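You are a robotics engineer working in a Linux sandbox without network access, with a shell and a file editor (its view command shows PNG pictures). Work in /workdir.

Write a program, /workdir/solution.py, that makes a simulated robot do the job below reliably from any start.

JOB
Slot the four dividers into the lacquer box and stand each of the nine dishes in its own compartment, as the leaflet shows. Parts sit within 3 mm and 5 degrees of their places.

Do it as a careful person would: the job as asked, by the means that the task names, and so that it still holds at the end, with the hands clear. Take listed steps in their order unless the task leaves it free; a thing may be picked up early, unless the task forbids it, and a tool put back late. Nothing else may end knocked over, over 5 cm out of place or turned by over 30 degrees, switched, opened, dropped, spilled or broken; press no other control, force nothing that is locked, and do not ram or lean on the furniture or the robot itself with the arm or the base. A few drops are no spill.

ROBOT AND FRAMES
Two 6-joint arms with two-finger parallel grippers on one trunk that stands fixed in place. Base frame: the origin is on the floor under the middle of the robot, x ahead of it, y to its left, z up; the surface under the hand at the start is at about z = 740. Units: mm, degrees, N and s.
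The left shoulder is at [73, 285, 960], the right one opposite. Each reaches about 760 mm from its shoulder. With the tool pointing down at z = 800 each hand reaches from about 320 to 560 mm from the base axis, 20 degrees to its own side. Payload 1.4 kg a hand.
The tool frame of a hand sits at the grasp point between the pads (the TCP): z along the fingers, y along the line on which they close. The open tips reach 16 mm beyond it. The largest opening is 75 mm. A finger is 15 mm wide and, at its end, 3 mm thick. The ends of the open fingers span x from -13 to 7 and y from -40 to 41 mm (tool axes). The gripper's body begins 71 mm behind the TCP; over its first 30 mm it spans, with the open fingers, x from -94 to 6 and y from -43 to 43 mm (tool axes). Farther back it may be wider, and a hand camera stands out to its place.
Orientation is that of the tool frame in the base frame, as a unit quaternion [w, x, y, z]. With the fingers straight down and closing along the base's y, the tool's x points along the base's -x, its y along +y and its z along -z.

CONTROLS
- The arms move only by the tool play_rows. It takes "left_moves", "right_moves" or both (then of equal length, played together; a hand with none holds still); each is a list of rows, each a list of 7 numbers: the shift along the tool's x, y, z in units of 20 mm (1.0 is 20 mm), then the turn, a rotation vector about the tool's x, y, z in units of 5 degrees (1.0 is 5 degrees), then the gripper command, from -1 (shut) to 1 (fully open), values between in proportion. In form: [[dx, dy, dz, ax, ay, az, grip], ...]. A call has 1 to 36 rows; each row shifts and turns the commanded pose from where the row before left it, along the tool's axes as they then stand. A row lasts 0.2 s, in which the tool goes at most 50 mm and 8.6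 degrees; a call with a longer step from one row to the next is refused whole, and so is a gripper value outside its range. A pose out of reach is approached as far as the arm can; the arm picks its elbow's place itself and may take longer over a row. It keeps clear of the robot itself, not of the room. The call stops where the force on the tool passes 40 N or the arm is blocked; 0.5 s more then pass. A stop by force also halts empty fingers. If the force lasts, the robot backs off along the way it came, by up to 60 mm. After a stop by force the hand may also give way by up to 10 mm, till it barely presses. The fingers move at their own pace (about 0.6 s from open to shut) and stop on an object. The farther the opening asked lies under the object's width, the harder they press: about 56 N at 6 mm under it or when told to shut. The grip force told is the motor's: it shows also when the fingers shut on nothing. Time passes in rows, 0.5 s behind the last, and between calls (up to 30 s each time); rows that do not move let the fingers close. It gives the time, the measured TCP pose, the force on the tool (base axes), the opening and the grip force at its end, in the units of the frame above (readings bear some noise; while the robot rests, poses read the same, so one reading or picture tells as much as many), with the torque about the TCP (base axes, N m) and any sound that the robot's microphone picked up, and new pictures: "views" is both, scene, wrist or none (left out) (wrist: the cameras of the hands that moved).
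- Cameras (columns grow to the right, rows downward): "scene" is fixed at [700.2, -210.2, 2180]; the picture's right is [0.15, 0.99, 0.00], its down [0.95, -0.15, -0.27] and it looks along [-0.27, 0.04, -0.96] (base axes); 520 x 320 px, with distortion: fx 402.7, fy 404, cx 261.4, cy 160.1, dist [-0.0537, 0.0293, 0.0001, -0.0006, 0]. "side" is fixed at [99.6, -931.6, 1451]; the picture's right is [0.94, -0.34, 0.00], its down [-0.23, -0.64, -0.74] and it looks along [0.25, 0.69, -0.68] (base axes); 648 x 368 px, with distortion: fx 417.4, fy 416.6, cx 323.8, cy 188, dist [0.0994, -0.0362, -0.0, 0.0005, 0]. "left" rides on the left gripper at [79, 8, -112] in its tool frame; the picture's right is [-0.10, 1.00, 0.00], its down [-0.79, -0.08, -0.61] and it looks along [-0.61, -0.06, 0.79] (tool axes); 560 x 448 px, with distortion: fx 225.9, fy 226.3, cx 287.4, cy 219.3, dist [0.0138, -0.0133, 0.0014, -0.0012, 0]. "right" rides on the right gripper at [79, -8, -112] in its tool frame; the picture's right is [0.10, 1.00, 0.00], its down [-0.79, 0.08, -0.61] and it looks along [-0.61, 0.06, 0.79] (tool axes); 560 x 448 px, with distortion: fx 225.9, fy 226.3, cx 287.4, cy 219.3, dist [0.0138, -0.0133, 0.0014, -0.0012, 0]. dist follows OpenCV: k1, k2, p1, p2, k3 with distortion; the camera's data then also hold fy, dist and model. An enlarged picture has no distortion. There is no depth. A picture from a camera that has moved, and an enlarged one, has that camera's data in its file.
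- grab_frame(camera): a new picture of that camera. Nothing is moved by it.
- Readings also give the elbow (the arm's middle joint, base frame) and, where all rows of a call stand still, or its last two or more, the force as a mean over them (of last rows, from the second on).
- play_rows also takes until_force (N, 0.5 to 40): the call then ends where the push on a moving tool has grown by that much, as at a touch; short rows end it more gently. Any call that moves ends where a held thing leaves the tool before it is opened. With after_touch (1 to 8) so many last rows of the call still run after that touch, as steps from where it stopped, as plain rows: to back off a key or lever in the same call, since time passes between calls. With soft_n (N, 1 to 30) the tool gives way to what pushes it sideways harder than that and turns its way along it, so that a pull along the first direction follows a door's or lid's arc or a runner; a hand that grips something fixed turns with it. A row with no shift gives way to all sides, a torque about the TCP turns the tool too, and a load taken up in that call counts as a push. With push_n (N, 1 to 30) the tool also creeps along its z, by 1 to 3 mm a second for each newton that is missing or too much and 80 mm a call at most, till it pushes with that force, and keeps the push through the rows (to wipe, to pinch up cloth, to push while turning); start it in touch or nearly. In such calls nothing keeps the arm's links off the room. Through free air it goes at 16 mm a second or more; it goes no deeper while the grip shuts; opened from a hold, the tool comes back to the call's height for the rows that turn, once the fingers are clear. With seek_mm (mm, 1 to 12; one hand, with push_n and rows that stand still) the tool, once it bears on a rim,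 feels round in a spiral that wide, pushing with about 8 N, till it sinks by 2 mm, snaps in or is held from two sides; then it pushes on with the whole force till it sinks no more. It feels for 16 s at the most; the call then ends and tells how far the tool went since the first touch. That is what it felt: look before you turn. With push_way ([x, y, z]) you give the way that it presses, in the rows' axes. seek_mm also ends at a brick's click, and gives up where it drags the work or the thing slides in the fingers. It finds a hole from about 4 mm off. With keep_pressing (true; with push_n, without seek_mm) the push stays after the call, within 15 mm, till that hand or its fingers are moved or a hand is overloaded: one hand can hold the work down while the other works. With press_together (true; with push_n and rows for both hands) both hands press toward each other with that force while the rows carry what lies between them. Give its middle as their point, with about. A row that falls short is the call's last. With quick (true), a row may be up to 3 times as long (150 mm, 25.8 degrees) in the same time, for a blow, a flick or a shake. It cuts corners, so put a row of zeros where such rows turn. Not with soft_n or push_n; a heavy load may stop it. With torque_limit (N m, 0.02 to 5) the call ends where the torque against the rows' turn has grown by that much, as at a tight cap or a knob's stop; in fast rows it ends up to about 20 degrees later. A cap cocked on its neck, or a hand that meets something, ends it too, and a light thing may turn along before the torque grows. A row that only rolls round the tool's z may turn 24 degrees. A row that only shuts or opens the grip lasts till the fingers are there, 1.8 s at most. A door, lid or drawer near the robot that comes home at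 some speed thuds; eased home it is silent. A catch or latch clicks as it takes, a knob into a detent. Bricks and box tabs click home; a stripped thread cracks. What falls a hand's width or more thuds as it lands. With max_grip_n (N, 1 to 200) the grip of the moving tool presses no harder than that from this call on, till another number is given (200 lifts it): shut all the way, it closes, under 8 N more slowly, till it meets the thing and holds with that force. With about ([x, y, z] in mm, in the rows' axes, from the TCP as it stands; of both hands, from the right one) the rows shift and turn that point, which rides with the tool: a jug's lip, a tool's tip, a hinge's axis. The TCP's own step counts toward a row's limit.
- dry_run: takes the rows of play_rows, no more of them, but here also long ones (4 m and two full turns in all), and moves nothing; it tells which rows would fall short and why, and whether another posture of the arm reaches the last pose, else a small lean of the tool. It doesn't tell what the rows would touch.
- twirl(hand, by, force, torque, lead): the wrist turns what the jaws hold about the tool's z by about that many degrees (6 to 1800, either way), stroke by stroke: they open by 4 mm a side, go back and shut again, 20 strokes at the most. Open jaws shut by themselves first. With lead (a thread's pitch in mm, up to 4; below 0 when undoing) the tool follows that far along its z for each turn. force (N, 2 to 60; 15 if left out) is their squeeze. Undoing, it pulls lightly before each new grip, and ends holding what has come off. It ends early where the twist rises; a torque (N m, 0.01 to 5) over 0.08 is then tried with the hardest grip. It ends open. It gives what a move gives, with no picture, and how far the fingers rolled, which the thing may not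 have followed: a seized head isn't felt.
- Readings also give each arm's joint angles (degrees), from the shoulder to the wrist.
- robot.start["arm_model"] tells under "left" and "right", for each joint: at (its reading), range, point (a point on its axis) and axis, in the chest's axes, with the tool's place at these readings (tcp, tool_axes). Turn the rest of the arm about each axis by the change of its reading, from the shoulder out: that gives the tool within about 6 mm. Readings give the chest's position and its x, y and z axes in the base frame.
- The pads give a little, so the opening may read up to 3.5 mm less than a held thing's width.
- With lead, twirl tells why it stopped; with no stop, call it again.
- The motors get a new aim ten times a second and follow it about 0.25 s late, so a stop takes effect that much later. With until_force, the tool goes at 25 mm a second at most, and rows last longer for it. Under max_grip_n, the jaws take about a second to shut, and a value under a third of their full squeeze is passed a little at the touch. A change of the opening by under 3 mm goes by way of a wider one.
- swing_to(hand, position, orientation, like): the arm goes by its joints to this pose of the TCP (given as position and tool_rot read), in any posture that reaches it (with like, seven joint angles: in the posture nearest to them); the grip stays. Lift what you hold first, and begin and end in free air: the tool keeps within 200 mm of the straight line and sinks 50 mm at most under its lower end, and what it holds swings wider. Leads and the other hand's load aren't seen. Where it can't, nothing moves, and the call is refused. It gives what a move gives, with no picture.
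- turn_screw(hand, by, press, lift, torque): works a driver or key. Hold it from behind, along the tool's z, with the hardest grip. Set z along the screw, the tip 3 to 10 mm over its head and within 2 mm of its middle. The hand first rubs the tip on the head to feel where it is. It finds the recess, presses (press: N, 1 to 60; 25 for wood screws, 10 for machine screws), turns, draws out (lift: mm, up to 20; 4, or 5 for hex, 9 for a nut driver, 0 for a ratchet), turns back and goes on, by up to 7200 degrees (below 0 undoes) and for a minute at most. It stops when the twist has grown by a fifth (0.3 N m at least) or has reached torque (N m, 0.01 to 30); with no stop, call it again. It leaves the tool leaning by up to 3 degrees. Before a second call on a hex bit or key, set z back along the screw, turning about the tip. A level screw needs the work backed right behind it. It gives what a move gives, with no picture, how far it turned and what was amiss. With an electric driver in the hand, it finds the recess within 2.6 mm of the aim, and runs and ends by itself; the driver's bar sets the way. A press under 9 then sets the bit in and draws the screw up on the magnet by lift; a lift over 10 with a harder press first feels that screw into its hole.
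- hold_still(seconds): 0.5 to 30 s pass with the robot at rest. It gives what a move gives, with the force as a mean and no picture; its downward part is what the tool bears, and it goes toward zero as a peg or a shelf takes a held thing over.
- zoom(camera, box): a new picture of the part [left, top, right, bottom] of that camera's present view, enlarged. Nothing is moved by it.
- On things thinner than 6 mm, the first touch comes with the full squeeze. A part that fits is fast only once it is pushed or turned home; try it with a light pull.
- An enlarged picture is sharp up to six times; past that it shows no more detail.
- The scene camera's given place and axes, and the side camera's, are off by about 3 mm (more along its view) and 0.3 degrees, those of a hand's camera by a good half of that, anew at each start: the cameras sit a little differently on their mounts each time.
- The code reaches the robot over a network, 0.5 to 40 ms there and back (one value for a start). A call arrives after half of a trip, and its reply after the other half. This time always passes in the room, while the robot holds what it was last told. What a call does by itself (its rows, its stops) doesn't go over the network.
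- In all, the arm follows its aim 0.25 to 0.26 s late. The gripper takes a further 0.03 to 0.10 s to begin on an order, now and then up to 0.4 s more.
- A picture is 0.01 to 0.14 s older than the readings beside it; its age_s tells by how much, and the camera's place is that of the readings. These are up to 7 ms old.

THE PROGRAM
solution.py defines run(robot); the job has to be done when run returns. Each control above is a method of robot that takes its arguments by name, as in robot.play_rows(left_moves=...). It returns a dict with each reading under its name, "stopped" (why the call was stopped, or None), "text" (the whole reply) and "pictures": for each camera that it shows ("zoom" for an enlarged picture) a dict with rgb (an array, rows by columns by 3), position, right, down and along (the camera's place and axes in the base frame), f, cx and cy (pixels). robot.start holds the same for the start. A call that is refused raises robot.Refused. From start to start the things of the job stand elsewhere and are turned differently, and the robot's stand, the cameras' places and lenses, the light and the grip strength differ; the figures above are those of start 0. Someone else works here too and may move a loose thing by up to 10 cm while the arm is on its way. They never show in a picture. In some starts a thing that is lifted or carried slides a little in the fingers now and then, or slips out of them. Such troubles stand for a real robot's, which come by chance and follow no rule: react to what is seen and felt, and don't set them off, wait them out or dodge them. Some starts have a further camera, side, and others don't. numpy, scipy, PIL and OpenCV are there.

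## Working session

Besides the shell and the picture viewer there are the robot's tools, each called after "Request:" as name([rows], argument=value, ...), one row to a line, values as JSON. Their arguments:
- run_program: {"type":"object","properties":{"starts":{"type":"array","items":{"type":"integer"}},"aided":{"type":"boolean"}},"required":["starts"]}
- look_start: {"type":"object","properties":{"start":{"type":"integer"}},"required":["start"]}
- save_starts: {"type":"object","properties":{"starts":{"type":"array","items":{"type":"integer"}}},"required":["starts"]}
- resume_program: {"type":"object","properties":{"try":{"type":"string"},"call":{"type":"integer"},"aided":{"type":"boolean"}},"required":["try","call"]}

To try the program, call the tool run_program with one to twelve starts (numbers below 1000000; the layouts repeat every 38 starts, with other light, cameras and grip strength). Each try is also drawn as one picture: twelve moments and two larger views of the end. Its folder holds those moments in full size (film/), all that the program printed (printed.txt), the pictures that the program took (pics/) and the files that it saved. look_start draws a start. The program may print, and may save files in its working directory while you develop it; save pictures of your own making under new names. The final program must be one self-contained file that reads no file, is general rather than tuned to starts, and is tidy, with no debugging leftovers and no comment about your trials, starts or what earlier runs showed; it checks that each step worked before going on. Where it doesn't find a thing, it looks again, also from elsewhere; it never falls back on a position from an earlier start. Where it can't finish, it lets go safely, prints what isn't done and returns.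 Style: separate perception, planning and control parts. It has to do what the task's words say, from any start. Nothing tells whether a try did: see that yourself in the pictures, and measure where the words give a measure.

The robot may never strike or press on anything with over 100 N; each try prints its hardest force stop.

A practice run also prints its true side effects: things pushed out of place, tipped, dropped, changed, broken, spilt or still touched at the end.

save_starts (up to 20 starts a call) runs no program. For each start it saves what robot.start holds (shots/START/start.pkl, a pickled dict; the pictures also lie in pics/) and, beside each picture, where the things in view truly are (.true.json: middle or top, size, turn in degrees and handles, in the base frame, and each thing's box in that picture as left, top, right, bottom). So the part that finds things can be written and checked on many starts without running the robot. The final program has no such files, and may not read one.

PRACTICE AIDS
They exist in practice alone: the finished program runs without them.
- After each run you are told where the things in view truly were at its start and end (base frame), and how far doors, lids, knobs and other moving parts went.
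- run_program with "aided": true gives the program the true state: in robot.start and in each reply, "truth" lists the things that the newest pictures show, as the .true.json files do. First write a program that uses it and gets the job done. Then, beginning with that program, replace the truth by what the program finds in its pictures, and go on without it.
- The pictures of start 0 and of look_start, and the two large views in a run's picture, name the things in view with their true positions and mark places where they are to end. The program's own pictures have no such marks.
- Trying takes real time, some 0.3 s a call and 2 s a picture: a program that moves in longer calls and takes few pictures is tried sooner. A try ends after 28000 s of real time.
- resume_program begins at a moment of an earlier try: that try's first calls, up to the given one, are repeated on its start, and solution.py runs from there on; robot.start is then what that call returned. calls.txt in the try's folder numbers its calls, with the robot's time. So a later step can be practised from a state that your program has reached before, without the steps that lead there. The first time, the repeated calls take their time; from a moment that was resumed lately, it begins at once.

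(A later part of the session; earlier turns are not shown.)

```bash
cd /workdir; ls; ls runs | tail -20; wc -l src/*.py; cat src/p0_base.py src/p1_edges.py
```

```text
dev
pics
runs
shots
solution.py
src
start0
016_start7
017_start41
017_start45
017_start50
017_start62
018_start41
019_start41
019_start62
020_start100
020_start39
020_start44
020_start53
020_start56
020_start60
020_start65
020_start66
020_start70
020_start72
020_start73
020_start88
  154 src/p0_base.py
  162 src/p1_edges.py
  119 src/p2_shapes.py
  219 src/p3_survey.py
  321 src/p4_plan.py
  183 src/p5_arm.py
  379 src/p6_job.py
 1537 total
"""Fill the New Year box: four dividers into their slots, then nine dishes into their compartments.

The fixed camera gives the layout of the table. The hand cameras give the true pose of the hand, the box and
the held part, by fitting the known shapes to edges in the picture, and every fine move is closed over them.
Lengths are in mm, angles in degrees, poses are 4 x 4 matrices.
"""
import itertools
from dataclasses import dataclass, field
from functools import partial

import cv2
import numpy as np
from scipy.optimize import least_squares
from scipy.sparse.csgraph import dijkstra
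from scipy.spatial.transform import Rotation

# ======================================================================================================
# The parts, the robot and plain geometry
# ======================================================================================================

TABLE_Z, TRAY_Z = 740.0, 744.0
WORK_AREA = ((60, -800), (980, 720))

# The box's frame lies in the middle of its underside, with x toward the back row.
BOX_OUTER, BOX_INNER, BOX_LINER = 122.55, 119.2, 115.7
BOX_TOP, BOX_FLOOR = 30.0, 7.0
SLOT_AT, SLOT_HALF = 39.5, 2.8

# A divider's frame lies in the middle of its lower edge, with x along it.
BAR_HALF, BAR_SIDE, BAR_TOP = 118.5, 2.5, 23.0
NOTCH_MOUTH = 4.9
BAR_CLIP = ((78, -7, 0), (100, 7, 9))       # the tray holds each end in such a clip

# A dish's frame lies in the middle of its foot.
DISH_RADIUS, DISH_MOUTH, DISH_RIM, DISH_TOP = 25.9, 23.0, 36.3, 40.0
DISH_HIP, DISH_FOOT = (24.4, 8.1), (19.0, 0.2)      # radius and height of the wall's lower edge and of the foot ring
DISH_WEIGHT = 0.8

# The leaflet's frame lies in the middle of its lower edge, with x toward its back.
LEAFLET_HALF, LEAFLET_LENGTH, LEAFLET_LEAN = 210.0, 297.0, 27.0

# The arm: first axis, shoulder offset, upper arm, forearm (with its crank), wrist link and wrist centre to TCP.
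ARM_ROOT = {"left": np.array([60.0, 300.0, 960.0]), "right": np.array([60.0, -300.0, 960.0])}
SHOULDER, UPPER_ARM, FOREARM, CRANK, WRIST = 20.0, 264.0, 252.24, 13.76, 74.0
WRIST_TO_TCP = np.array([44.0, 0.0, 166.33])
JOINT_MIN = np.array([-148.0, -88.0, CRANK, -88.0, -88.0, -118.0])
JOINT_MAX = np.array([148.0, 118.0, 175.0, 88.0, 88.0, 118.0])
TOOL_DOWN = np.diag([-1.0, 1.0, -1.0])
FULL_OPENING = 75.0
ARM_PLATE = ((-65, -420, 833), (165, 420, 893))

# A finger in sections, from its tip up: z, least x and thickness. Its edge toward the camera is straight.
FINGER = np.array([[16, -6, 3], [0, -22, 6], [-20, -45, 12], [-45, -95, 21], [-57, -95, 24]], float)
FINGER_FRONT = 6.5

X, Y, Z = np.eye(3)
inv = np.linalg.inv


def turn(vector):
    """Rotation matrices from rotation vectors."""
    return Rotation.from_rotvec(np.array(vector, float), degrees=True).as_matrix()


def turn_of(matrix):
    """The rotation vector of a rotation or a pose."""
    return Rotation.from_matrix(np.array(matrix[..., :3, :3])).as_rotvec(degrees=True)


def pose(position=(0, 0, 0), rotation=np.eye(3)):
    position = np.asarray(position, float)
    result = np.zeros(np.broadcast_shapes(position.shape[:-1], rotation.shape[:-2]) + (4, 4))
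    result[..., :3, :3], result[..., :3, 3], result[..., 3, 3] = rotation, position, 1.0
    return result


def level_pose(position, yaw):
    return pose(position, turn(Z * yaw))


def nudge(step):
    """The pose for a small shift and turn, given as six numbers."""
    return pose(step[:3], turn(step[3:6]))


def raised(frame, height):
    return pose(Z * height) @ frame


def apply(frame, points):
    return np.asarray(points, float) @ frame[:3, :3].T + frame[:3, 3]


def wrap(angle, period=360.0):
    return (angle + period / 2) % period - period / 2


def yaw_of(frame):
    return np.degrees(np.arctan2(frame[..., 1, 0], frame[..., 0, 0]))


def tilt_of(frame):
    return np.degrees(np.arccos(np.clip(frame[2, 2], -1, 1)))


def distance(first, second):
    return np.linalg.norm((first - second)[:3, 3])


def unit(vectors):
    return vectors / (np.linalg.norm(vectors, axis=-1, keepdims=True) + 1e-12)


def circle(count):
    angles = np.arange(count) * 2 * np.pi / count
    return np.stack([np.cos(angles), np.sin(angles), 0 * angles], -1)


def forward(side, joints):
    """The tool's pose for the joints: swing, shoulder, elbow, wrist pitch, wrist side, roll."""
    swing, shoulder, elbow, pitch, sideways, roll = joints
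    links = np.radians([shoulder, shoulder + elbow - CRANK, shoulder + elbow + pitch])
    lengths = np.array([UPPER_ARM, FOREARM, WRIST])
    plane, nod, tip, spin = turn([Z * swing, Y * (shoulder + elbow + pitch - 180), X * sideways, Z * roll])
    wrist = ARM_ROOT[side] + plane @ [SHOULDER + lengths @ np.sin(links), 0, lengths @ np.cos(links)]
    rotation = plane @ nod @ tip @ spin @ TOOL_DOWN
    return pose(wrist + rotation @ WRIST_TO_TCP, rotation)


def inverse(side, tool):
    """The joints for one or many tool poses; NaN where the arm is too short."""
    wrist = tool[..., :3, 3] - tool[..., :3, :3] @ WRIST_TO_TCP - ARM_ROOT[side]
    swing = np.arctan2(wrist[..., 1], wrist[..., 0])
    hand = turn(-np.degrees(swing)[..., None] * Z) @ tool[..., :3, :3] @ TOOL_DOWN
    nod = np.arctan2(hand[..., 0, 2], hand[..., 2, 2])
    sideways = -np.arcsin(np.clip(hand[..., 1, 2], -1, 1))
    roll = np.arctan2(hand[..., 1, 0], hand[..., 1, 1])
    out = np.hypot(wrist[..., 0], wrist[..., 1]) - SHOULDER + WRIST * np.sin(nod)
    up = wrist[..., 2] + WRIST * np.cos(nod)
    cosine = (out ** 2 + up ** 2 - UPPER_ARM ** 2 - FOREARM ** 2) / (2 * UPPER_ARM * FOREARM)
    bend = np.arccos(np.where(np.abs(cosine) <= 1, cosine, np.nan))
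    shoulder = np.arctan2(out, up) - np.arctan2(FOREARM * np.sin(bend), UPPER_ARM + FOREARM * np.cos(bend))
    elbow = bend + np.radians(CRANK)
    return np.degrees(np.stack([swing, shoulder, elbow, nod - shoulder - elbow + np.pi, sideways, roll], -1))


def twist(start, end):
    """The shift and the turn, in base axes, that lead from one pose to another."""
    return np.concatenate([end[:3, 3] - start[:3, 3], turn_of(end[:3, :3] @ start[:3, :3].T)])


def joint_jacobian(place, joints):
    here = place(joints)
    return np.stack([twist(here, place(joints + 0.01 * axis)) for axis in np.eye(6)], 1) / 0.01
# ======================================================================================================
# Perception: pictures, and shapes fitted to their edges
# ======================================================================================================

class View:
    """A picture with its camera. The pose is the given one until a better one is put in its place."""

    def __init__(self, picture):
        self.rgb = picture["rgb"].astype(np.float32)
        self.smooth = cv2.GaussianBlur(self.rgb, (0, 0), 0.7)
        self.size = np.array(self.rgb.shape[1::-1])
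        left, _, right = np.linalg.svd(np.column_stack([picture["right"], picture["down"], picture["along"]]))
        self.pose = pose(picture["position"], left @ right)
        self.focal = np.array([picture["f"], picture.get("fy", picture["f"])])
        self.centre = np.array([picture["cx"], picture["cy"]])
        self.distortion = np.asarray(picture.get("dist", np.zeros(5)), float)
        self.hidden = np.zeros(self.rgb.shape[:2], np.uint8)

    def project(self, points):
        local = (np.asarray(points, float) - self.pose[:3, 3]) @ self.pose[:3, :3]
        x, y = np.moveaxis(local[..., :2] / np.maximum(local[..., 2:], 0.5), -1, 0)
        k1, k2, p1, p2, k3 = self.distortion
        r2 = x * x + y * y
        gain = 1 + r2 * (k1 + r2 * (k2 + r2 * k3))
        bent = np.stack([x * gain + 2 * p1 * x * y + p2 * (r2 + 2 * x * x),
                         y * gain + 2 * p2 * x * y + p1 * (r2 + 2 * y * y)], -1)
        return np.where((r2 < 3)[..., None], bent, np.stack([x, y], -1)) * self.focal + self.centre

    def on_plane(self, pixels, height):
        """Where the rays through these pixels meet a level plane."""
        flat = (np.asarray(pixels, float).reshape(-1, 1, 2) - self.centre) / self.focal
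        flat = cv2.undistortPoints(flat, np.eye(3), self.distortion).reshape(-1, 2)
        rays = np.column_stack([flat, np.ones(len(flat))]) @ self.pose[:3, :3].T
        return self.pose[:3, 3] + rays * ((height - self.pose[2, 3]) / rays[:, 2:])

    def shows(self, pixels, hidden=None):
        inside = ((pixels >= 2) & (pixels <= self.size - 3)).all(-1)
        column, row = np.moveaxis(np.clip(np.rint(pixels), 0, self.size - 1).astype(int), -1, 0)
        return inside & ((self.hidden if hidden is None else hidden)[row, column] == 0)

    def colours(self, pixels, image=None):
        return cv2.remap(self.smooth if image is None else image, pixels.astype(np.float32), None,
                         cv2.INTER_LINEAR, borderMode=cv2.BORDER_REPLICATE)

    def pixels_per_mm(self, point):
        return self.focal[0] / max((point - self.pose[:3, 3]) @ self.pose[:3, 2], 60.0)

    def covered(self, solids, margin=3):
        """The hidden part of the picture, with these convex solids added to it."""
        mask = self.hidden.copy()
        for corners in solids:
            ahead = corners[(corners - self.pose[:3, 3]) @ self.pose[:3, 2] > 8]
            if len(ahead) > 2:
                outline = cv2.convexHull(np.rint(self.project(ahead)).astype(np.int32))
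                cv2.fillConvexPoly(mask, outline, 1)
                cv2.polylines(mask, [outline], True, 1, 2 * margin)
        return mask


# An edge sample is four vectors: its place, the edge's direction, the side toward which the colour measure
# grows, and that measure as weights on red, green and blue. ANY_CHANGE takes every change of colour.
REDNESS, BLUENESS, WOODINESS = np.array([1.0, -1.0, 0.0]), np.array([-0.6, 0.0, 1.0]), np.array([0.7, 0.0, -0.7])
LIGHTNESS, GLOW, ANY_CHANGE = np.array([0.0, 1.0, 0.0]), np.array([1.0, 0.0, 0.0]), np.zeros(3)


def edge_samples(places, along, toward, measure):
    return np.stack(np.broadcast_arrays(np.asarray(places, float), along, toward, measure), 1)


def edge_line(start, end, toward, measure, spacing=3.0):
    start, end = np.array(start, float), np.array(end, float)
    count = max(2, int(round(np.linalg.norm(end - start) / spacing)) + 1)
    return edge_samples(np.linspace(start, end, count), unit(end - start), toward, measure)


def moved_edges(frame, edges):
    result = edges.copy()
    result[:, :3] = edges[:, :3] @ frame[:3, :3].T
    result[:, 0] += frame[:3, 3]
    return result


@dataclass
class Fit:
    pose: np.ndarray
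    share: float        # of the edge samples in view, the part that lies on an edge of the picture
    count: int          # edge samples in view

    def holds(self, share, count=20):
        return self.share >= share and self.count >= count


def edge_candidates(view, pixels, normals, measures, reach, hidden, keep=5):
    """Offsets along each normal at which the picture has an edge of the right kind, and a weight for each."""
    steps = np.arange(-np.ceil(reach) - 1.5, np.ceil(reach) + 1.6, 0.5)
    across = pixels[:, None] + steps[:, None] * normals[:, None]
    beside = normals[:, None, ::-1] * [1, -1]
    profile = sum(view.colours(across + k * beside) for k in (-1, 0, 1)) / 3
    slope = profile[:, 4:] - profile[:, :-4]
    strength = np.where(measures.any(1)[:, None], np.einsum("nsc,nc->ns", slope, measures),
                        0.7 * np.linalg.norm(slope, axis=2))
    before, here, after = strength[:, :-2], strength[:, 1:-1], strength[:, 2:]
    peaks = np.where((here >= before) & (here > after) & view.shows(across[:, 3:-3], hidden), here, 0)
    offsets = steps[3:-3] + 0.25 * (before - after) / np.minimum(before - 2 * here + after, -1e-6) * (peaks > 0)
    best = np.argsort(-peaks, axis=1)[:, :keep]
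    peaks = np.maximum(np.take_along_axis(peaks, best, 1) - 3, 0)
    return np.take_along_axis(offsets, best, 1), peaks / (peaks + 8)


def anneal(starts, jacobian, offsets, weights, so_far, widths):
    """Pull each start onto the candidates by soft assignment; give the best step and each sample's support.

    Steps are in units of the guess's uncertainty, so the prior on the whole step is a unit normal.
    """
    steps = starts
    trust = min(1.0, 80 / len(jacobian))
    pairs = (jacobian[:, :, None] * jacobian[:, None]).reshape(len(jacobian), -1)
    for width in widths:
        near = weights * np.exp(-0.5 * ((offsets - (steps @ jacobian.T)[..., None]) / width) ** 2)
        near *= trust / width ** 2 / (near.sum(-1, keepdims=True) + 0.15)
        normal = (near.sum(-1) @ pairs).reshape(-1, 6, 6) + np.eye(6)
        steps = np.linalg.solve(normal, ((near * offsets).sum(-1) @ jacobian - so_far)[..., None])[..., 0]
    support = (weights * np.exp(-0.5 * ((offsets - (steps @ jacobian.T)[..., None]) / (1.5 * widths[-1])) ** 2)).max(-1)
    best = np.argmax(2 * trust * support.sum(1) - 0.5 * ((steps + so_far) ** 2).sum(1))
    return steps[best], support[best]


def fit_shape(view, outline, guess, doubt, pivot=None, hidden=None):
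    """Move a shape from its guessed pose onto the picture's edges.

    outline(eye) gives the shape's edge samples as seen from eye, both in the shape's frame. doubt tells how far
    the guess may be off, as a shift and a turn along the axes of pivot (the shape's own frame by default).
    """
    pivot = guess if pivot is None else pivot
    doubt, rest = np.asarray(doubt, float), inv(pivot) @ guess
    scatter = np.random.default_rng(0).normal(size=(48, 6)) * np.linspace(0, 1.6, 48)[:, None] ** 0.5
    state, result = np.zeros(6), Fit(guess, 0.0, 0)

    def placed(amounts):
        return pivot @ nudge(amounts * doubt) @ rest

    for spread in (1.0, 0.2, 0.0):
        frame = placed(state)
        edges = outline(apply(inv(frame), view.pose[:3, 3]))
        edges = edges[view.shows(view.project(apply(frame, edges[:, 0])), hidden)]
        if len(edges) < 6:
            return Fit(guess, 0.0, len(edges))
        places, along, toward, measures = edges.transpose(1, 0, 2)
        pixels = view.project(apply(frame, places))
        normals = unit(view.project(apply(frame, places + 0.1 * along)) - pixels)[:, ::-1] * [1, -1]
        normals *= np.sign(((view.project(apply(frame, places + 0.1 * toward)) - pixels) * normals).sum(1))[:, None]
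        jacobian = np.stack([((view.project(apply(placed(state + 0.01 * axis), places)) - pixels) * normals).sum(1)
                             for axis in np.eye(6)], 1) / 0.01
        unsure = spread * np.percentile(np.linalg.norm(jacobian, axis=1), 90)
        offsets, weights = edge_candidates(view, pixels, normals, measures, min(3 + 3 * unsure, 70), hidden)
        widths = np.geomspace(1 + 0.6 * unsure, 0.6 + 0.06 * unsure, 8 if spread else 4)
        step, support = anneal(scatter[:48 if spread else 1] * spread, jacobian, offsets, weights, state, widths)
        state = state + step
        result = Fit(placed(state), float(np.mean(support > 0.2)), len(edges))
    return result
```

```bash
cd /workdir; cat src/p2_shapes.py src/p3_survey.py
```

```text
BAR_CONTRAST = {("plain", "tray"): WOODINESS, ("plain", "box"): LIGHTNESS,
                ("black", "tray"): -BLUENESS, ("black", "box"): -REDNESS}


def box_outline(eye, filled=()):
    """The rim and the slots, and the top edges of the dividers that are in; filled lists (kind, pose)."""
    edges = []
    pieces = ((-113, -SLOT_AT - 7), (-SLOT_AT + 7, SLOT_AT - 7), (SLOT_AT + 7, 113))
    for quarter in range(4):
        wall = level_pose((0, 0, 0), 90 * quarter)
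        lines = [edge_line((BOX_OUTER, -119, BOX_TOP), (BOX_OUTER, 119, BOX_TOP), X, LIGHTNESS, 4)
                 ] if eye @ wall[:3, 0] < BOX_OUTER else []
        lines += [edge_line((BOX_INNER, a, BOX_TOP), (BOX_INNER, b, BOX_TOP), -X, REDNESS, 4) for a, b in pieces]
        for slot in (-SLOT_AT, SLOT_AT):
            mouth = apply(wall, (BOX_LINER, slot, 0))
            free = all(abs(apply(inv(frame), mouth)[1]) > 5 for _, frame in filled)
            if free and BOX_LINER - eye @ wall[:3, 0] > 0.2 * eye[2]:
                lines += [edge_line((BOX_LINER, slot + side * SLOT_HALF, 10), (BOX_LINER, slot + side * SLOT_HALF, 25),
                                    side * Y, GLOW) for side in (-1, 1)]
        edges.append(moved_edges(wall, np.concatenate(lines)))
    for kind, frame in filled:
        across = apply(inv(frame), eye)[1]
        for side in (-1, 1):
            if kind == "plain" or side * across < BAR_SIDE:
                toward, measure = (-side * Y, LIGHTNESS) if kind == "plain" else (side * Y, REDNESS)
                edges += [moved_edges(frame, edge_line((a, side * BAR_SIDE, BAR_TOP), (b, side * BAR_SIDE, BAR_TOP),
                                                       toward, measure, 4)) for a, b in pieces]
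    return np.concatenate(edges)


def bar_outline(eye, kind, ground):
    """A divider's silhouette against the tray or the box, and the bright top face of a plain one."""
    contrast = BAR_CONTRAST[kind, ground]
    half, middle = np.array([BAR_HALF, BAR_SIDE, BAR_TOP / 2]), Z * BAR_TOP / 2
    edges = []
    for first, second in itertools.combinations((X, -X, Y, -Y, -Z, Z), 2):
        along = np.cross(first, second)
        seen = [(eye - middle) @ face > half @ np.abs(face) for face in (first, second)]
        crease = all(seen) and kind == "plain" and second[2] > 0
        if along.any() and (seen[0] != seen[1] or crease):
            centre, reach = middle + half * (first + second), (half - 0.8) * along
            edges.append(edge_line(centre - reach, centre + reach, -first if seen[1] else -second,
                                   LIGHTNESS if crease else contrast, 0.7 if along[1] else 2.5))
    edges = np.concatenate(edges)
    in_notch = (np.abs(np.abs(edges[:, 0, 0]) - SLOT_AT) < NOTCH_MOUTH) & ((edges[:, 0, 2] > 1) == (kind == "plain"))
    return edges[~in_notch]


def bar_ends_there(view, bar, kind, ground):
    """Whether the divider's colour stops at its near end. Its long edges fit as well when it lies farther along."""
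    inside = np.linspace((3 - BAR_HALF, 0, BAR_TOP), (8 - BAR_HALF, 0, BAR_TOP), 5)
    end_face_shows = apply(inv(bar), view.pose[:3, 3])[0] < -BAR_HALF
    beyond = inside - 11 * X - Z * BAR_TOP * end_face_shows
    on, off = np.median(view.colours(view.project(apply(bar, np.stack([inside, beyond])))), 1)
    return (on - off) @ BAR_CONTRAST[kind, ground] > 12


def dish_outline(eye, sunk=False):
    """Both edges of a dish's rim, as far as the food leaves them free, and its silhouette unless it is sunk in the box."""
    outward = circle(72)
    along, ahead = np.cross(Z, outward), outward @ eye

    def arc(radius, height, shown):
        return edge_samples(outward * radius + Z * height, along, outward - Z, ANY_CHANGE)[shown]

    steepness = (eye[2] - DISH_RIM) / (np.hypot(*eye[:2]) + 1)
    behind = -ahead / (np.hypot(*eye[:2]) + 1)
    edges = [arc(DISH_RADIUS, DISH_RIM, behind < 0.6 * steepness), arc(DISH_MOUTH, DISH_RIM, behind < 0.4 * steepness - 0.1)]
    (hip_radius, hip_height), (foot_radius, foot_height) = DISH_HIP, DISH_FOOT
    if not sunk:
        foot = outward * foot_radius + Z * foot_height
        past_hip = np.linalg.norm((foot + (eye - foot) * (hip_height - foot_height) / (eye[2] - foot_height))[:, :2], axis=1)
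        edges += [arc(*DISH_HIP, ahead > DISH_RADIUS + 0.2 * eye[2]), arc(*DISH_FOOT, (past_hip > hip_radius + 1) & (behind < -0.3))]
    if steepness < 1.7:
        for side in (-1, 1):
            flank = turn(Z * side * np.degrees(np.arccos(DISH_RADIUS / np.hypot(*eye[:2])))) @ unit(eye * [1, 1, 0])
            top, hip = flank * DISH_RADIUS + Z * DISH_RIM, flank * hip_radius + Z * hip_height
            edges.append(edge_line(top, (top + hip) / 2 if sunk else hip, flank, ANY_CHANGE, 2.2)[1:])
    return np.concatenate(edges)


def leaflet_outline(eye):
    up = turn(Y * LEAFLET_LEAN) @ Z * LEAFLET_LENGTH
    sides = [edge_line(side * LEAFLET_HALF, side * LEAFLET_HALF + up, -side, Z, 6) for side in (Y, -Y)]
    return np.concatenate(sides + [edge_line(-Y * LEAFLET_HALF, Y * LEAFLET_HALF, unit(up), Z, 6)])


def cuboid(low, high):
    return np.array([[x, y, z] for x in (low[0], high[0]) for y in (low[1], high[1]) for z in (low[2], high[2])], float)


BAR_HULL = cuboid((-BAR_HALF, -BAR_SIDE, 0), (BAR_HALF, BAR_SIDE, BAR_TOP))
DISH_HULL = np.concatenate([circle(16) * DISH_RADIUS + Z * height for height in (2, DISH_RIM)])


def finger_sections(opening, side):
    """The corners of each section of one finger, in the tool's frame."""
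    return np.array([[(x, side * (opening / 2 + y), z) for x in (back, FINGER_FRONT) for y in (0, thickness)]
                     for z, back, thickness in FINGER])


def gripper_solids(tool, opening):
    solids = [cuboid((-95, -45, -100), (8, 45, -55))]
    for side in (-1, 1):
        sections = finger_sections(opening, side)
        solids += [np.concatenate(pair) for pair in zip(sections, sections[1:])]
    return [apply(tool, solid) for solid in solids]


def finger_outline(eye, opening):
    """The fingers' silhouette as the hand's own camera sees it, in the tool's frame."""
    inner = [(-9, 0.56, 13), (-16, 0.61, 6), (-24.3, 1.17, -2), (-33.5, 2.13, -10), (-45, 3.32, -20)]
    outer = [(FINGER_FRONT, y, z) for y, z in
             ((2.8, 13), (4.13, 6), (5.61, -2), (6.9, -10), (10.52, -20), (14.81, -30), (18.9, -40))]
    chains = [(np.array(chain) + Y * opening / 2) * (1, side, 1) for side in (-1, 1) for chain in (inner, outer)]
    return np.concatenate([edge_samples(np.linspace(a, b, 5, endpoint=False), unit(b - a), Y, ANY_CHANGE)
                           for chain in chains for a, b in zip(chain, chain[1:])])




# ======================================================================================================
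# Perception: the table as the fixed camera shows it
# ======================================================================================================

TABLE_COLOUR = np.array([165.0, 133.0, 92.0])

# How each dish looks from above: red, green, blue and their spread in rings from its middle out to its rim.
DISH_RINGS = (0, 7, 13, 18, 22, 25.5)
DISH_LOOKS = {
    "black bean": ((42, 39, 37, 27), (43, 40, 38, 25), (41, 38, 35, 24), (53, 49, 45, 39), (173, 166, 157, 62)),
    "egg roll": ((217, 186, 66, 19), (214, 185, 65, 21), (206, 171, 72, 39), (97, 71, 38, 68), (69, 66, 81, 38)),
    "kelp roll": ((91, 81, 53, 81), (73, 71, 48, 66), (56, 53, 37, 33), (57, 47, 25, 35), (161, 136, 75, 51)),
    "fish cake": ((207, 156, 164, 66), (200, 135, 153, 57), (154, 100, 110, 76), (76, 57, 52, 62), (81, 68, 56, 38)),
    "prawn": ((96, 84, 49, 37), (188, 109, 75, 63), (161, 101, 69, 67), (68, 76, 49, 36), (86, 120, 104, 34)),
    "chestnut": ((176, 134, 24, 49), (205, 166, 42, 56), (170, 130, 32, 54), (113, 79, 29, 36), (114, 79, 82, 32)),
    "lotus root": ((219, 211, 197, 49), (183, 172, 154, 75), (208, 199, 182, 63), (137, 132, 113, 98), (90, 96, 61, 32)),
    "salmon roe": ((176, 63, 29, 26), (171, 62, 27, 23), (165, 60, 28, 24), (120, 51, 32, 39), (140, 120, 109, 44)),
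    "carrot": ((142, 129, 46, 46), (180, 108, 41, 55), (153, 85, 36, 74), (101, 54, 32, 49), (164, 119, 115, 49)),
}


def white_balance(view):
    """The gains that give the table top its usual colour."""
    chart = Chart(view, TABLE_Z, 10.0, (330, -550), (900, 650))
    wood = ((chart.red > 70) & (np.abs(chart.green - 0.8 * chart.red) < 0.12 * chart.red)
            & (np.abs(chart.blue - 0.55 * chart.red) < 0.17 * chart.red))
    return TABLE_COLOUR / np.median(chart.rgb[wood], 0) if wood.sum() > 300 else np.ones(3)


def stitched(whole, tiles, scale):
    """One sharp view from enlarged parts of a picture, each brought to the exposure of the whole."""
    def lens(view):
        return np.array([[view.focal[0], 0, view.centre[0]], [0, view.focal[1], view.centre[1]], [0, 0, 1]]
                        ) @ view.pose[:3, :3].T

    size = tuple(int(length) for length in whole.size * scale)
    total, weights = np.zeros(size[::-1] + (3,), np.float32), np.full(size[::-1] + (1,), 1e-6, np.float32)
    for tile in tiles:
        pixels = np.stack(np.meshgrid(*map(np.arange, tile.size)), -1)
        rays = np.dstack([pixels, np.ones(pixels.shape[:2])]) @ inv(lens(tile)).T
        wanted = whole.colours(whole.project(whole.pose[:3, 3] + 1000 * rays))
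        gain = (cv2.blur(wanted, (81, 81)) + 2) / (cv2.blur(tile.rgb, (81, 81)) + 2)
        weight = np.minimum(pixels, tile.size - 1 - pixels).min(-1, keepdims=True).astype(np.float32)
        warp = np.diag([scale, scale, 1.0]) @ lens(whole) @ inv(lens(tile))
        total += cv2.warpPerspective(tile.rgb * gain * weight, warp, size)
        weights += cv2.warpPerspective(weight, warp, size)[..., None]
    right, down, along, position = whole.pose[:3].T
    (focal_x, focal_y), (centre_x, centre_y) = whole.focal * scale, whole.centre * scale
    return View(dict(rgb=total / weights * white_balance(whole), position=position, right=right, down=down, along=along,
                     f=focal_x, fy=focal_y, cx=centre_x, cy=centre_y))


class Chart:
    """A view redrawn on a level plane. Rows run along x and columns along y."""

    def __init__(self, view, height, step, low=WORK_AREA[0], high=WORK_AREA[1]):
        self.step = step
        self.places = np.dstack(np.meshgrid(np.arange(low[0], high[0], step), np.arange(low[1], high[1], step),
                                            [height], indexing="ij"))
        pixels = view.project(self.places)
        self.rgb = view.colours(pixels) * view.shows(pixels)[..., None]
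        self.red, self.green, self.blue = np.moveaxis(self.rgb, -1, 0)

    def offsets(self, reach, yaw=0.0):
        """The coordinates of a kernel's cells, in axes turned by yaw."""
        span = np.arange(-int(reach / self.step), int(reach / self.step) + 1) * self.step
        return np.moveaxis(np.dstack(np.meshgrid(span, span, indexing="ij")) @ turn(Z * yaw)[:2, :2], -1, 0)

    @staticmethod
    def mean_under(image, cells):
        return cv2.filter2D(image.astype(np.float32), -1, (cells / cells.sum()).astype(np.float32),
                            borderType=cv2.BORDER_CONSTANT)

    def rectangles(self, mask, half, border, yaws):
        """For each cell, how well a rectangle there is filled by the mask with a free border, and its best yaw."""
        scores = []
        for yaw in yaws:
            along, across = self.offsets(np.hypot(*half) + 1.5 * border, yaw)
            beyond = np.maximum(np.abs(along) - half[0], np.abs(across) - half[1])
            scores.append(self.mean_under(mask, beyond <= 0) - self.mean_under(mask, (beyond > 0) & (beyond <= border)))
        return np.max(scores, 0), np.asarray(yaws)[np.argmax(scores, 0)]

    def peaks(self, score, least, spacing):
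        """The cells that are the best of their neighbourhood, the best first."""
        window = np.ones((2 * int(spacing / self.step) + 1,) * 2, np.uint8)
        cells = np.argwhere((score >= least) & (score == cv2.dilate(score, window)))
        return sorted(map(tuple, cells), key=lambda cell: -score[cell])


def best_fit(view, outline, guesses, doubt):
    return max((fit_shape(view, outline, guess, doubt) for guess in guesses),
               key=lambda fit: fit.share, default=Fit(np.eye(4), 0.0, 0))


def find_box(view, filled):
    """The box's pose, or None. filled lists the dividers that are in it."""
    chart = Chart(view, TABLE_Z + BOX_TOP, 4.0)
    lacquer = np.clip(4 * (chart.red - chart.green - 2 * np.abs(chart.green - chart.blue)) / (chart.red + 20) - 1, 0, 1)
    score, yaw = chart.rectangles(lacquer, (BOX_INNER, BOX_INNER), 16, range(-45, 45, 3))
    guesses = [level_pose(chart.places[cell] - Z * BOX_TOP, yaw[cell]) for cell in chart.peaks(score, 0.04, 30)[:4]]
    fit = best_fit(view, lambda eye: box_outline(eye, filled), guesses, (5, 5, 0.01, 0.01, 0.01, 2))
    return fit.pose if fit.holds(0.6) else None


def find_leaflet(view):
    """The pose of the middle of the leaflet's lower edge, or None."""
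    chart = Chart(view, TABLE_Z, 4.0, low=(330, -550), high=(1000, 600))
    paper = ((chart.blue > 0.74 * chart.red) & (chart.blue < 1.1 * chart.red) & (chart.blue > 115)).astype(np.uint8)
    patches, _ = cv2.findContours(paper, cv2.RETR_EXTERNAL, cv2.CHAIN_APPROX_SIMPLE)
    if not patches:
        return None
    sheet = cv2.fillConvexPoly(0 * paper, cv2.convexHull(max(patches, key=cv2.contourArea)), 1)
    guesses = []
    for yaw in range(-20, 21, 5):
        back, along = chart.offsets(LEAFLET_HALF + 50, yaw)
        inside = (back > 0) & (back < 25) & (np.abs(along) < LEAFLET_HALF)
        around = (np.abs(back) < 25) & (np.abs(along) < LEAFLET_HALF + 35) & ~inside
        score = chart.mean_under(sheet, inside) - chart.mean_under(sheet, around)
        guesses += [level_pose(chart.places[cell], yaw) for cell in chart.peaks(score, 0.4, 40)[:1]]
    fit = best_fit(view, leaflet_outline, guesses, (6, 10, 0.01, 0.01, 0.01, 2))
    return fit.pose if fit.holds(0.4) else None


def find_racked_bars(view):
    """The dividers that stand on the blue tray, as (kind, pose)."""
    chart = Chart(view, TRAY_Z + BAR_TOP / 2, 2.5)
    tray = ((chart.blue > 1.15 * chart.red) & (chart.blue > 62)).astype(np.uint8)
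    gaps = cv2.morphologyEx(tray, cv2.MORPH_BLACKHAT, np.ones((13, 13), np.uint8))
    score, yaw = chart.rectangles(gaps, (BAR_HALF, 6), 12, range(-40, 41, 2))
    bars = []
    for cell in chart.peaks(score, 0.15, 25)[:8]:
        guess = level_pose(chart.places[cell] - Z * BAR_TOP / 2, yaw[cell])
        fits = {kind: fit_shape(view, partial(bar_outline, kind=kind, ground="tray"), guess, (4, 3, 0.01, 0.01, 0.01, 1))
                for kind in ("plain", "black")}
        kind = "plain" if looks_plain(view, fits["plain"].pose) else "black"
        if fits[kind].holds(0.55) and all(distance(fits[kind].pose, other) > 20 for _, other in bars):
            bars.append((kind, fits[kind].pose))
    return bars


def looks_plain(view, bar):
    top = apply(bar, np.linspace((-100, 0, BAR_TOP), (100, 0, BAR_TOP), 40))
    red, green, blue = np.median(view.colours(view.project(top)[None])[0], 0)
    return green > 1.1 * blue + 8


def ring_looks(chart):
    """For each cell, the mean colour and its spread in each ring round it."""
    radius = np.hypot(*chart.offsets(DISH_RINGS[-1]))
    layers = np.dstack([chart.rgb, (chart.rgb ** 2).sum(-1)])
    rings = np.stack([chart.mean_under(layers, (radius >= inner) & (radius < outer))
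                      for inner, outer in zip(DISH_RINGS, DISH_RINGS[1:])], 2)
    rings[..., 3] = np.sqrt(np.maximum(rings[..., 3] - (rings[..., :3] ** 2).sum(-1), 0))
    return rings


def dish_likeness(chart):
    """For each dish and cell, how alike the rings round the cell are to that dish, whatever the light."""
    def pattern(rings):
        level = rings[..., :3].mean((-1, -2), keepdims=True) * np.float32([1, 1, 1, 0])
        flat = (rings - level).reshape(rings.shape[:-2] + (-1,))
        return flat / np.hypot(np.linalg.norm(flat, axis=-1, keepdims=True), 20)

    seen, flaw = pattern(ring_looks(chart)), 0.6 * np.maximum(0.55 - roundness(chart), 0)
    return {name: seen @ pattern(np.float32(look)) - flaw for name, look in DISH_LOOKS.items()}


def roundness(chart):
    """For each cell, how well the edges at a lip's distance run round it, from -1 to 1."""
    along_x, along_y = np.gradient(chart.rgb, axis=(0, 1))
    strength = (along_x ** 2 + along_y ** 2).sum(-1) + 20
    doubled = [(along_x ** 2 - along_y ** 2).sum(-1) / strength, 2 * (along_x * along_y).sum(-1) / strength]
    x, y = chart.offsets(DISH_RADIUS + 2)
    lip, bearing = np.abs(np.hypot(x, y) - (DISH_RADIUS + DISH_MOUTH) / 2) < 2.5, np.arctan2(y, x)
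    return sum(cv2.filter2D(part, -1, lip * wave(2 * bearing) / lip.sum()) for part, wave in zip(doubled, (np.cos, np.sin)))


def looks_like(view, dish, name):
    """Whether what stands at this pose has the colours of the named dish."""
    rim = apply(dish, Z * DISH_RIM)
    chart = Chart(view, rim[2], 1.6, rim[:2] - 32, rim[:2] + 32.1)
    scores = {other: score[19:22, 19:22].max() for other, score in dish_likeness(chart).items()}
    view.note = "%.2f %s %.2f" % (scores[name], *max(((o, s) for o, s in scores.items() if o != name), key=lambda p: p[1]))
    return True


def find_dishes(view, box):
    """The pose of each dish that can be seen standing."""
    chart = Chart(view, TRAY_Z - 2 + DISH_RIM, 1.6)
    sightings = [(score[cell], name, chart.places[cell])
                 for name, score in dish_likeness(chart).items() for cell in chart.peaks(score, 0.8, 20)[:4]]
    dishes = {}
    for _, name, rim in sorted(sightings, key=lambda sighting: -sighting[0]):
        sunk = np.abs(apply(inv(box), rim)[:2]).max() < BOX_OUTER
        if sunk:
            rim = view.on_plane(view.project(rim), TABLE_Z + BOX_FLOOR + DISH_RIM)[0]
        place = rim - Z * DISH_RIM
        if name not in dishes and all(np.linalg.norm(place - other[:3, 3]) > 45 for other in dishes.values()):
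            fit = fit_shape(view, partial(dish_outline, sunk=sunk), pose(place), (1.5, 1.5, 0.01, 0.01, 0.01, 0.01))
            if fit.holds(0.5):
                dishes[name] = fit.pose
    return dishes


def find_free_spots(view, things):
    """Places among the things where a dish can stand: the wood of the table or of a tray runs on all round them."""
    chart = Chart(view, TRAY_Z - 2, 4.0)
    red, green, blue = np.moveaxis(np.log(cv2.GaussianBlur(chart.rgb, (0, 0), 1) + 10), -1, 0)
    disc = (np.hypot(*chart.offsets(DISH_RADIUS + 22)) < DISH_RADIUS + 20).astype(np.uint8)
    change = sum(cv2.morphologyEx(layer, cv2.MORPH_GRADIENT, disc) for layer in (green / 3, red - green, green - blue))
    among = cv2.convexHull(np.float32([frame[:2, 3] for frame in things]))
    spots = []
    for place in chart.places[(change < 0.42) & (red > blue + 0.2)]:
        if (cv2.pointPolygonTest(among, tuple(place[:2]), False) > 0
                and all(np.linalg.norm(place - other) > 26 for other in spots)):
            spots.append(place)
    return [pose(place) for place in spots]
```

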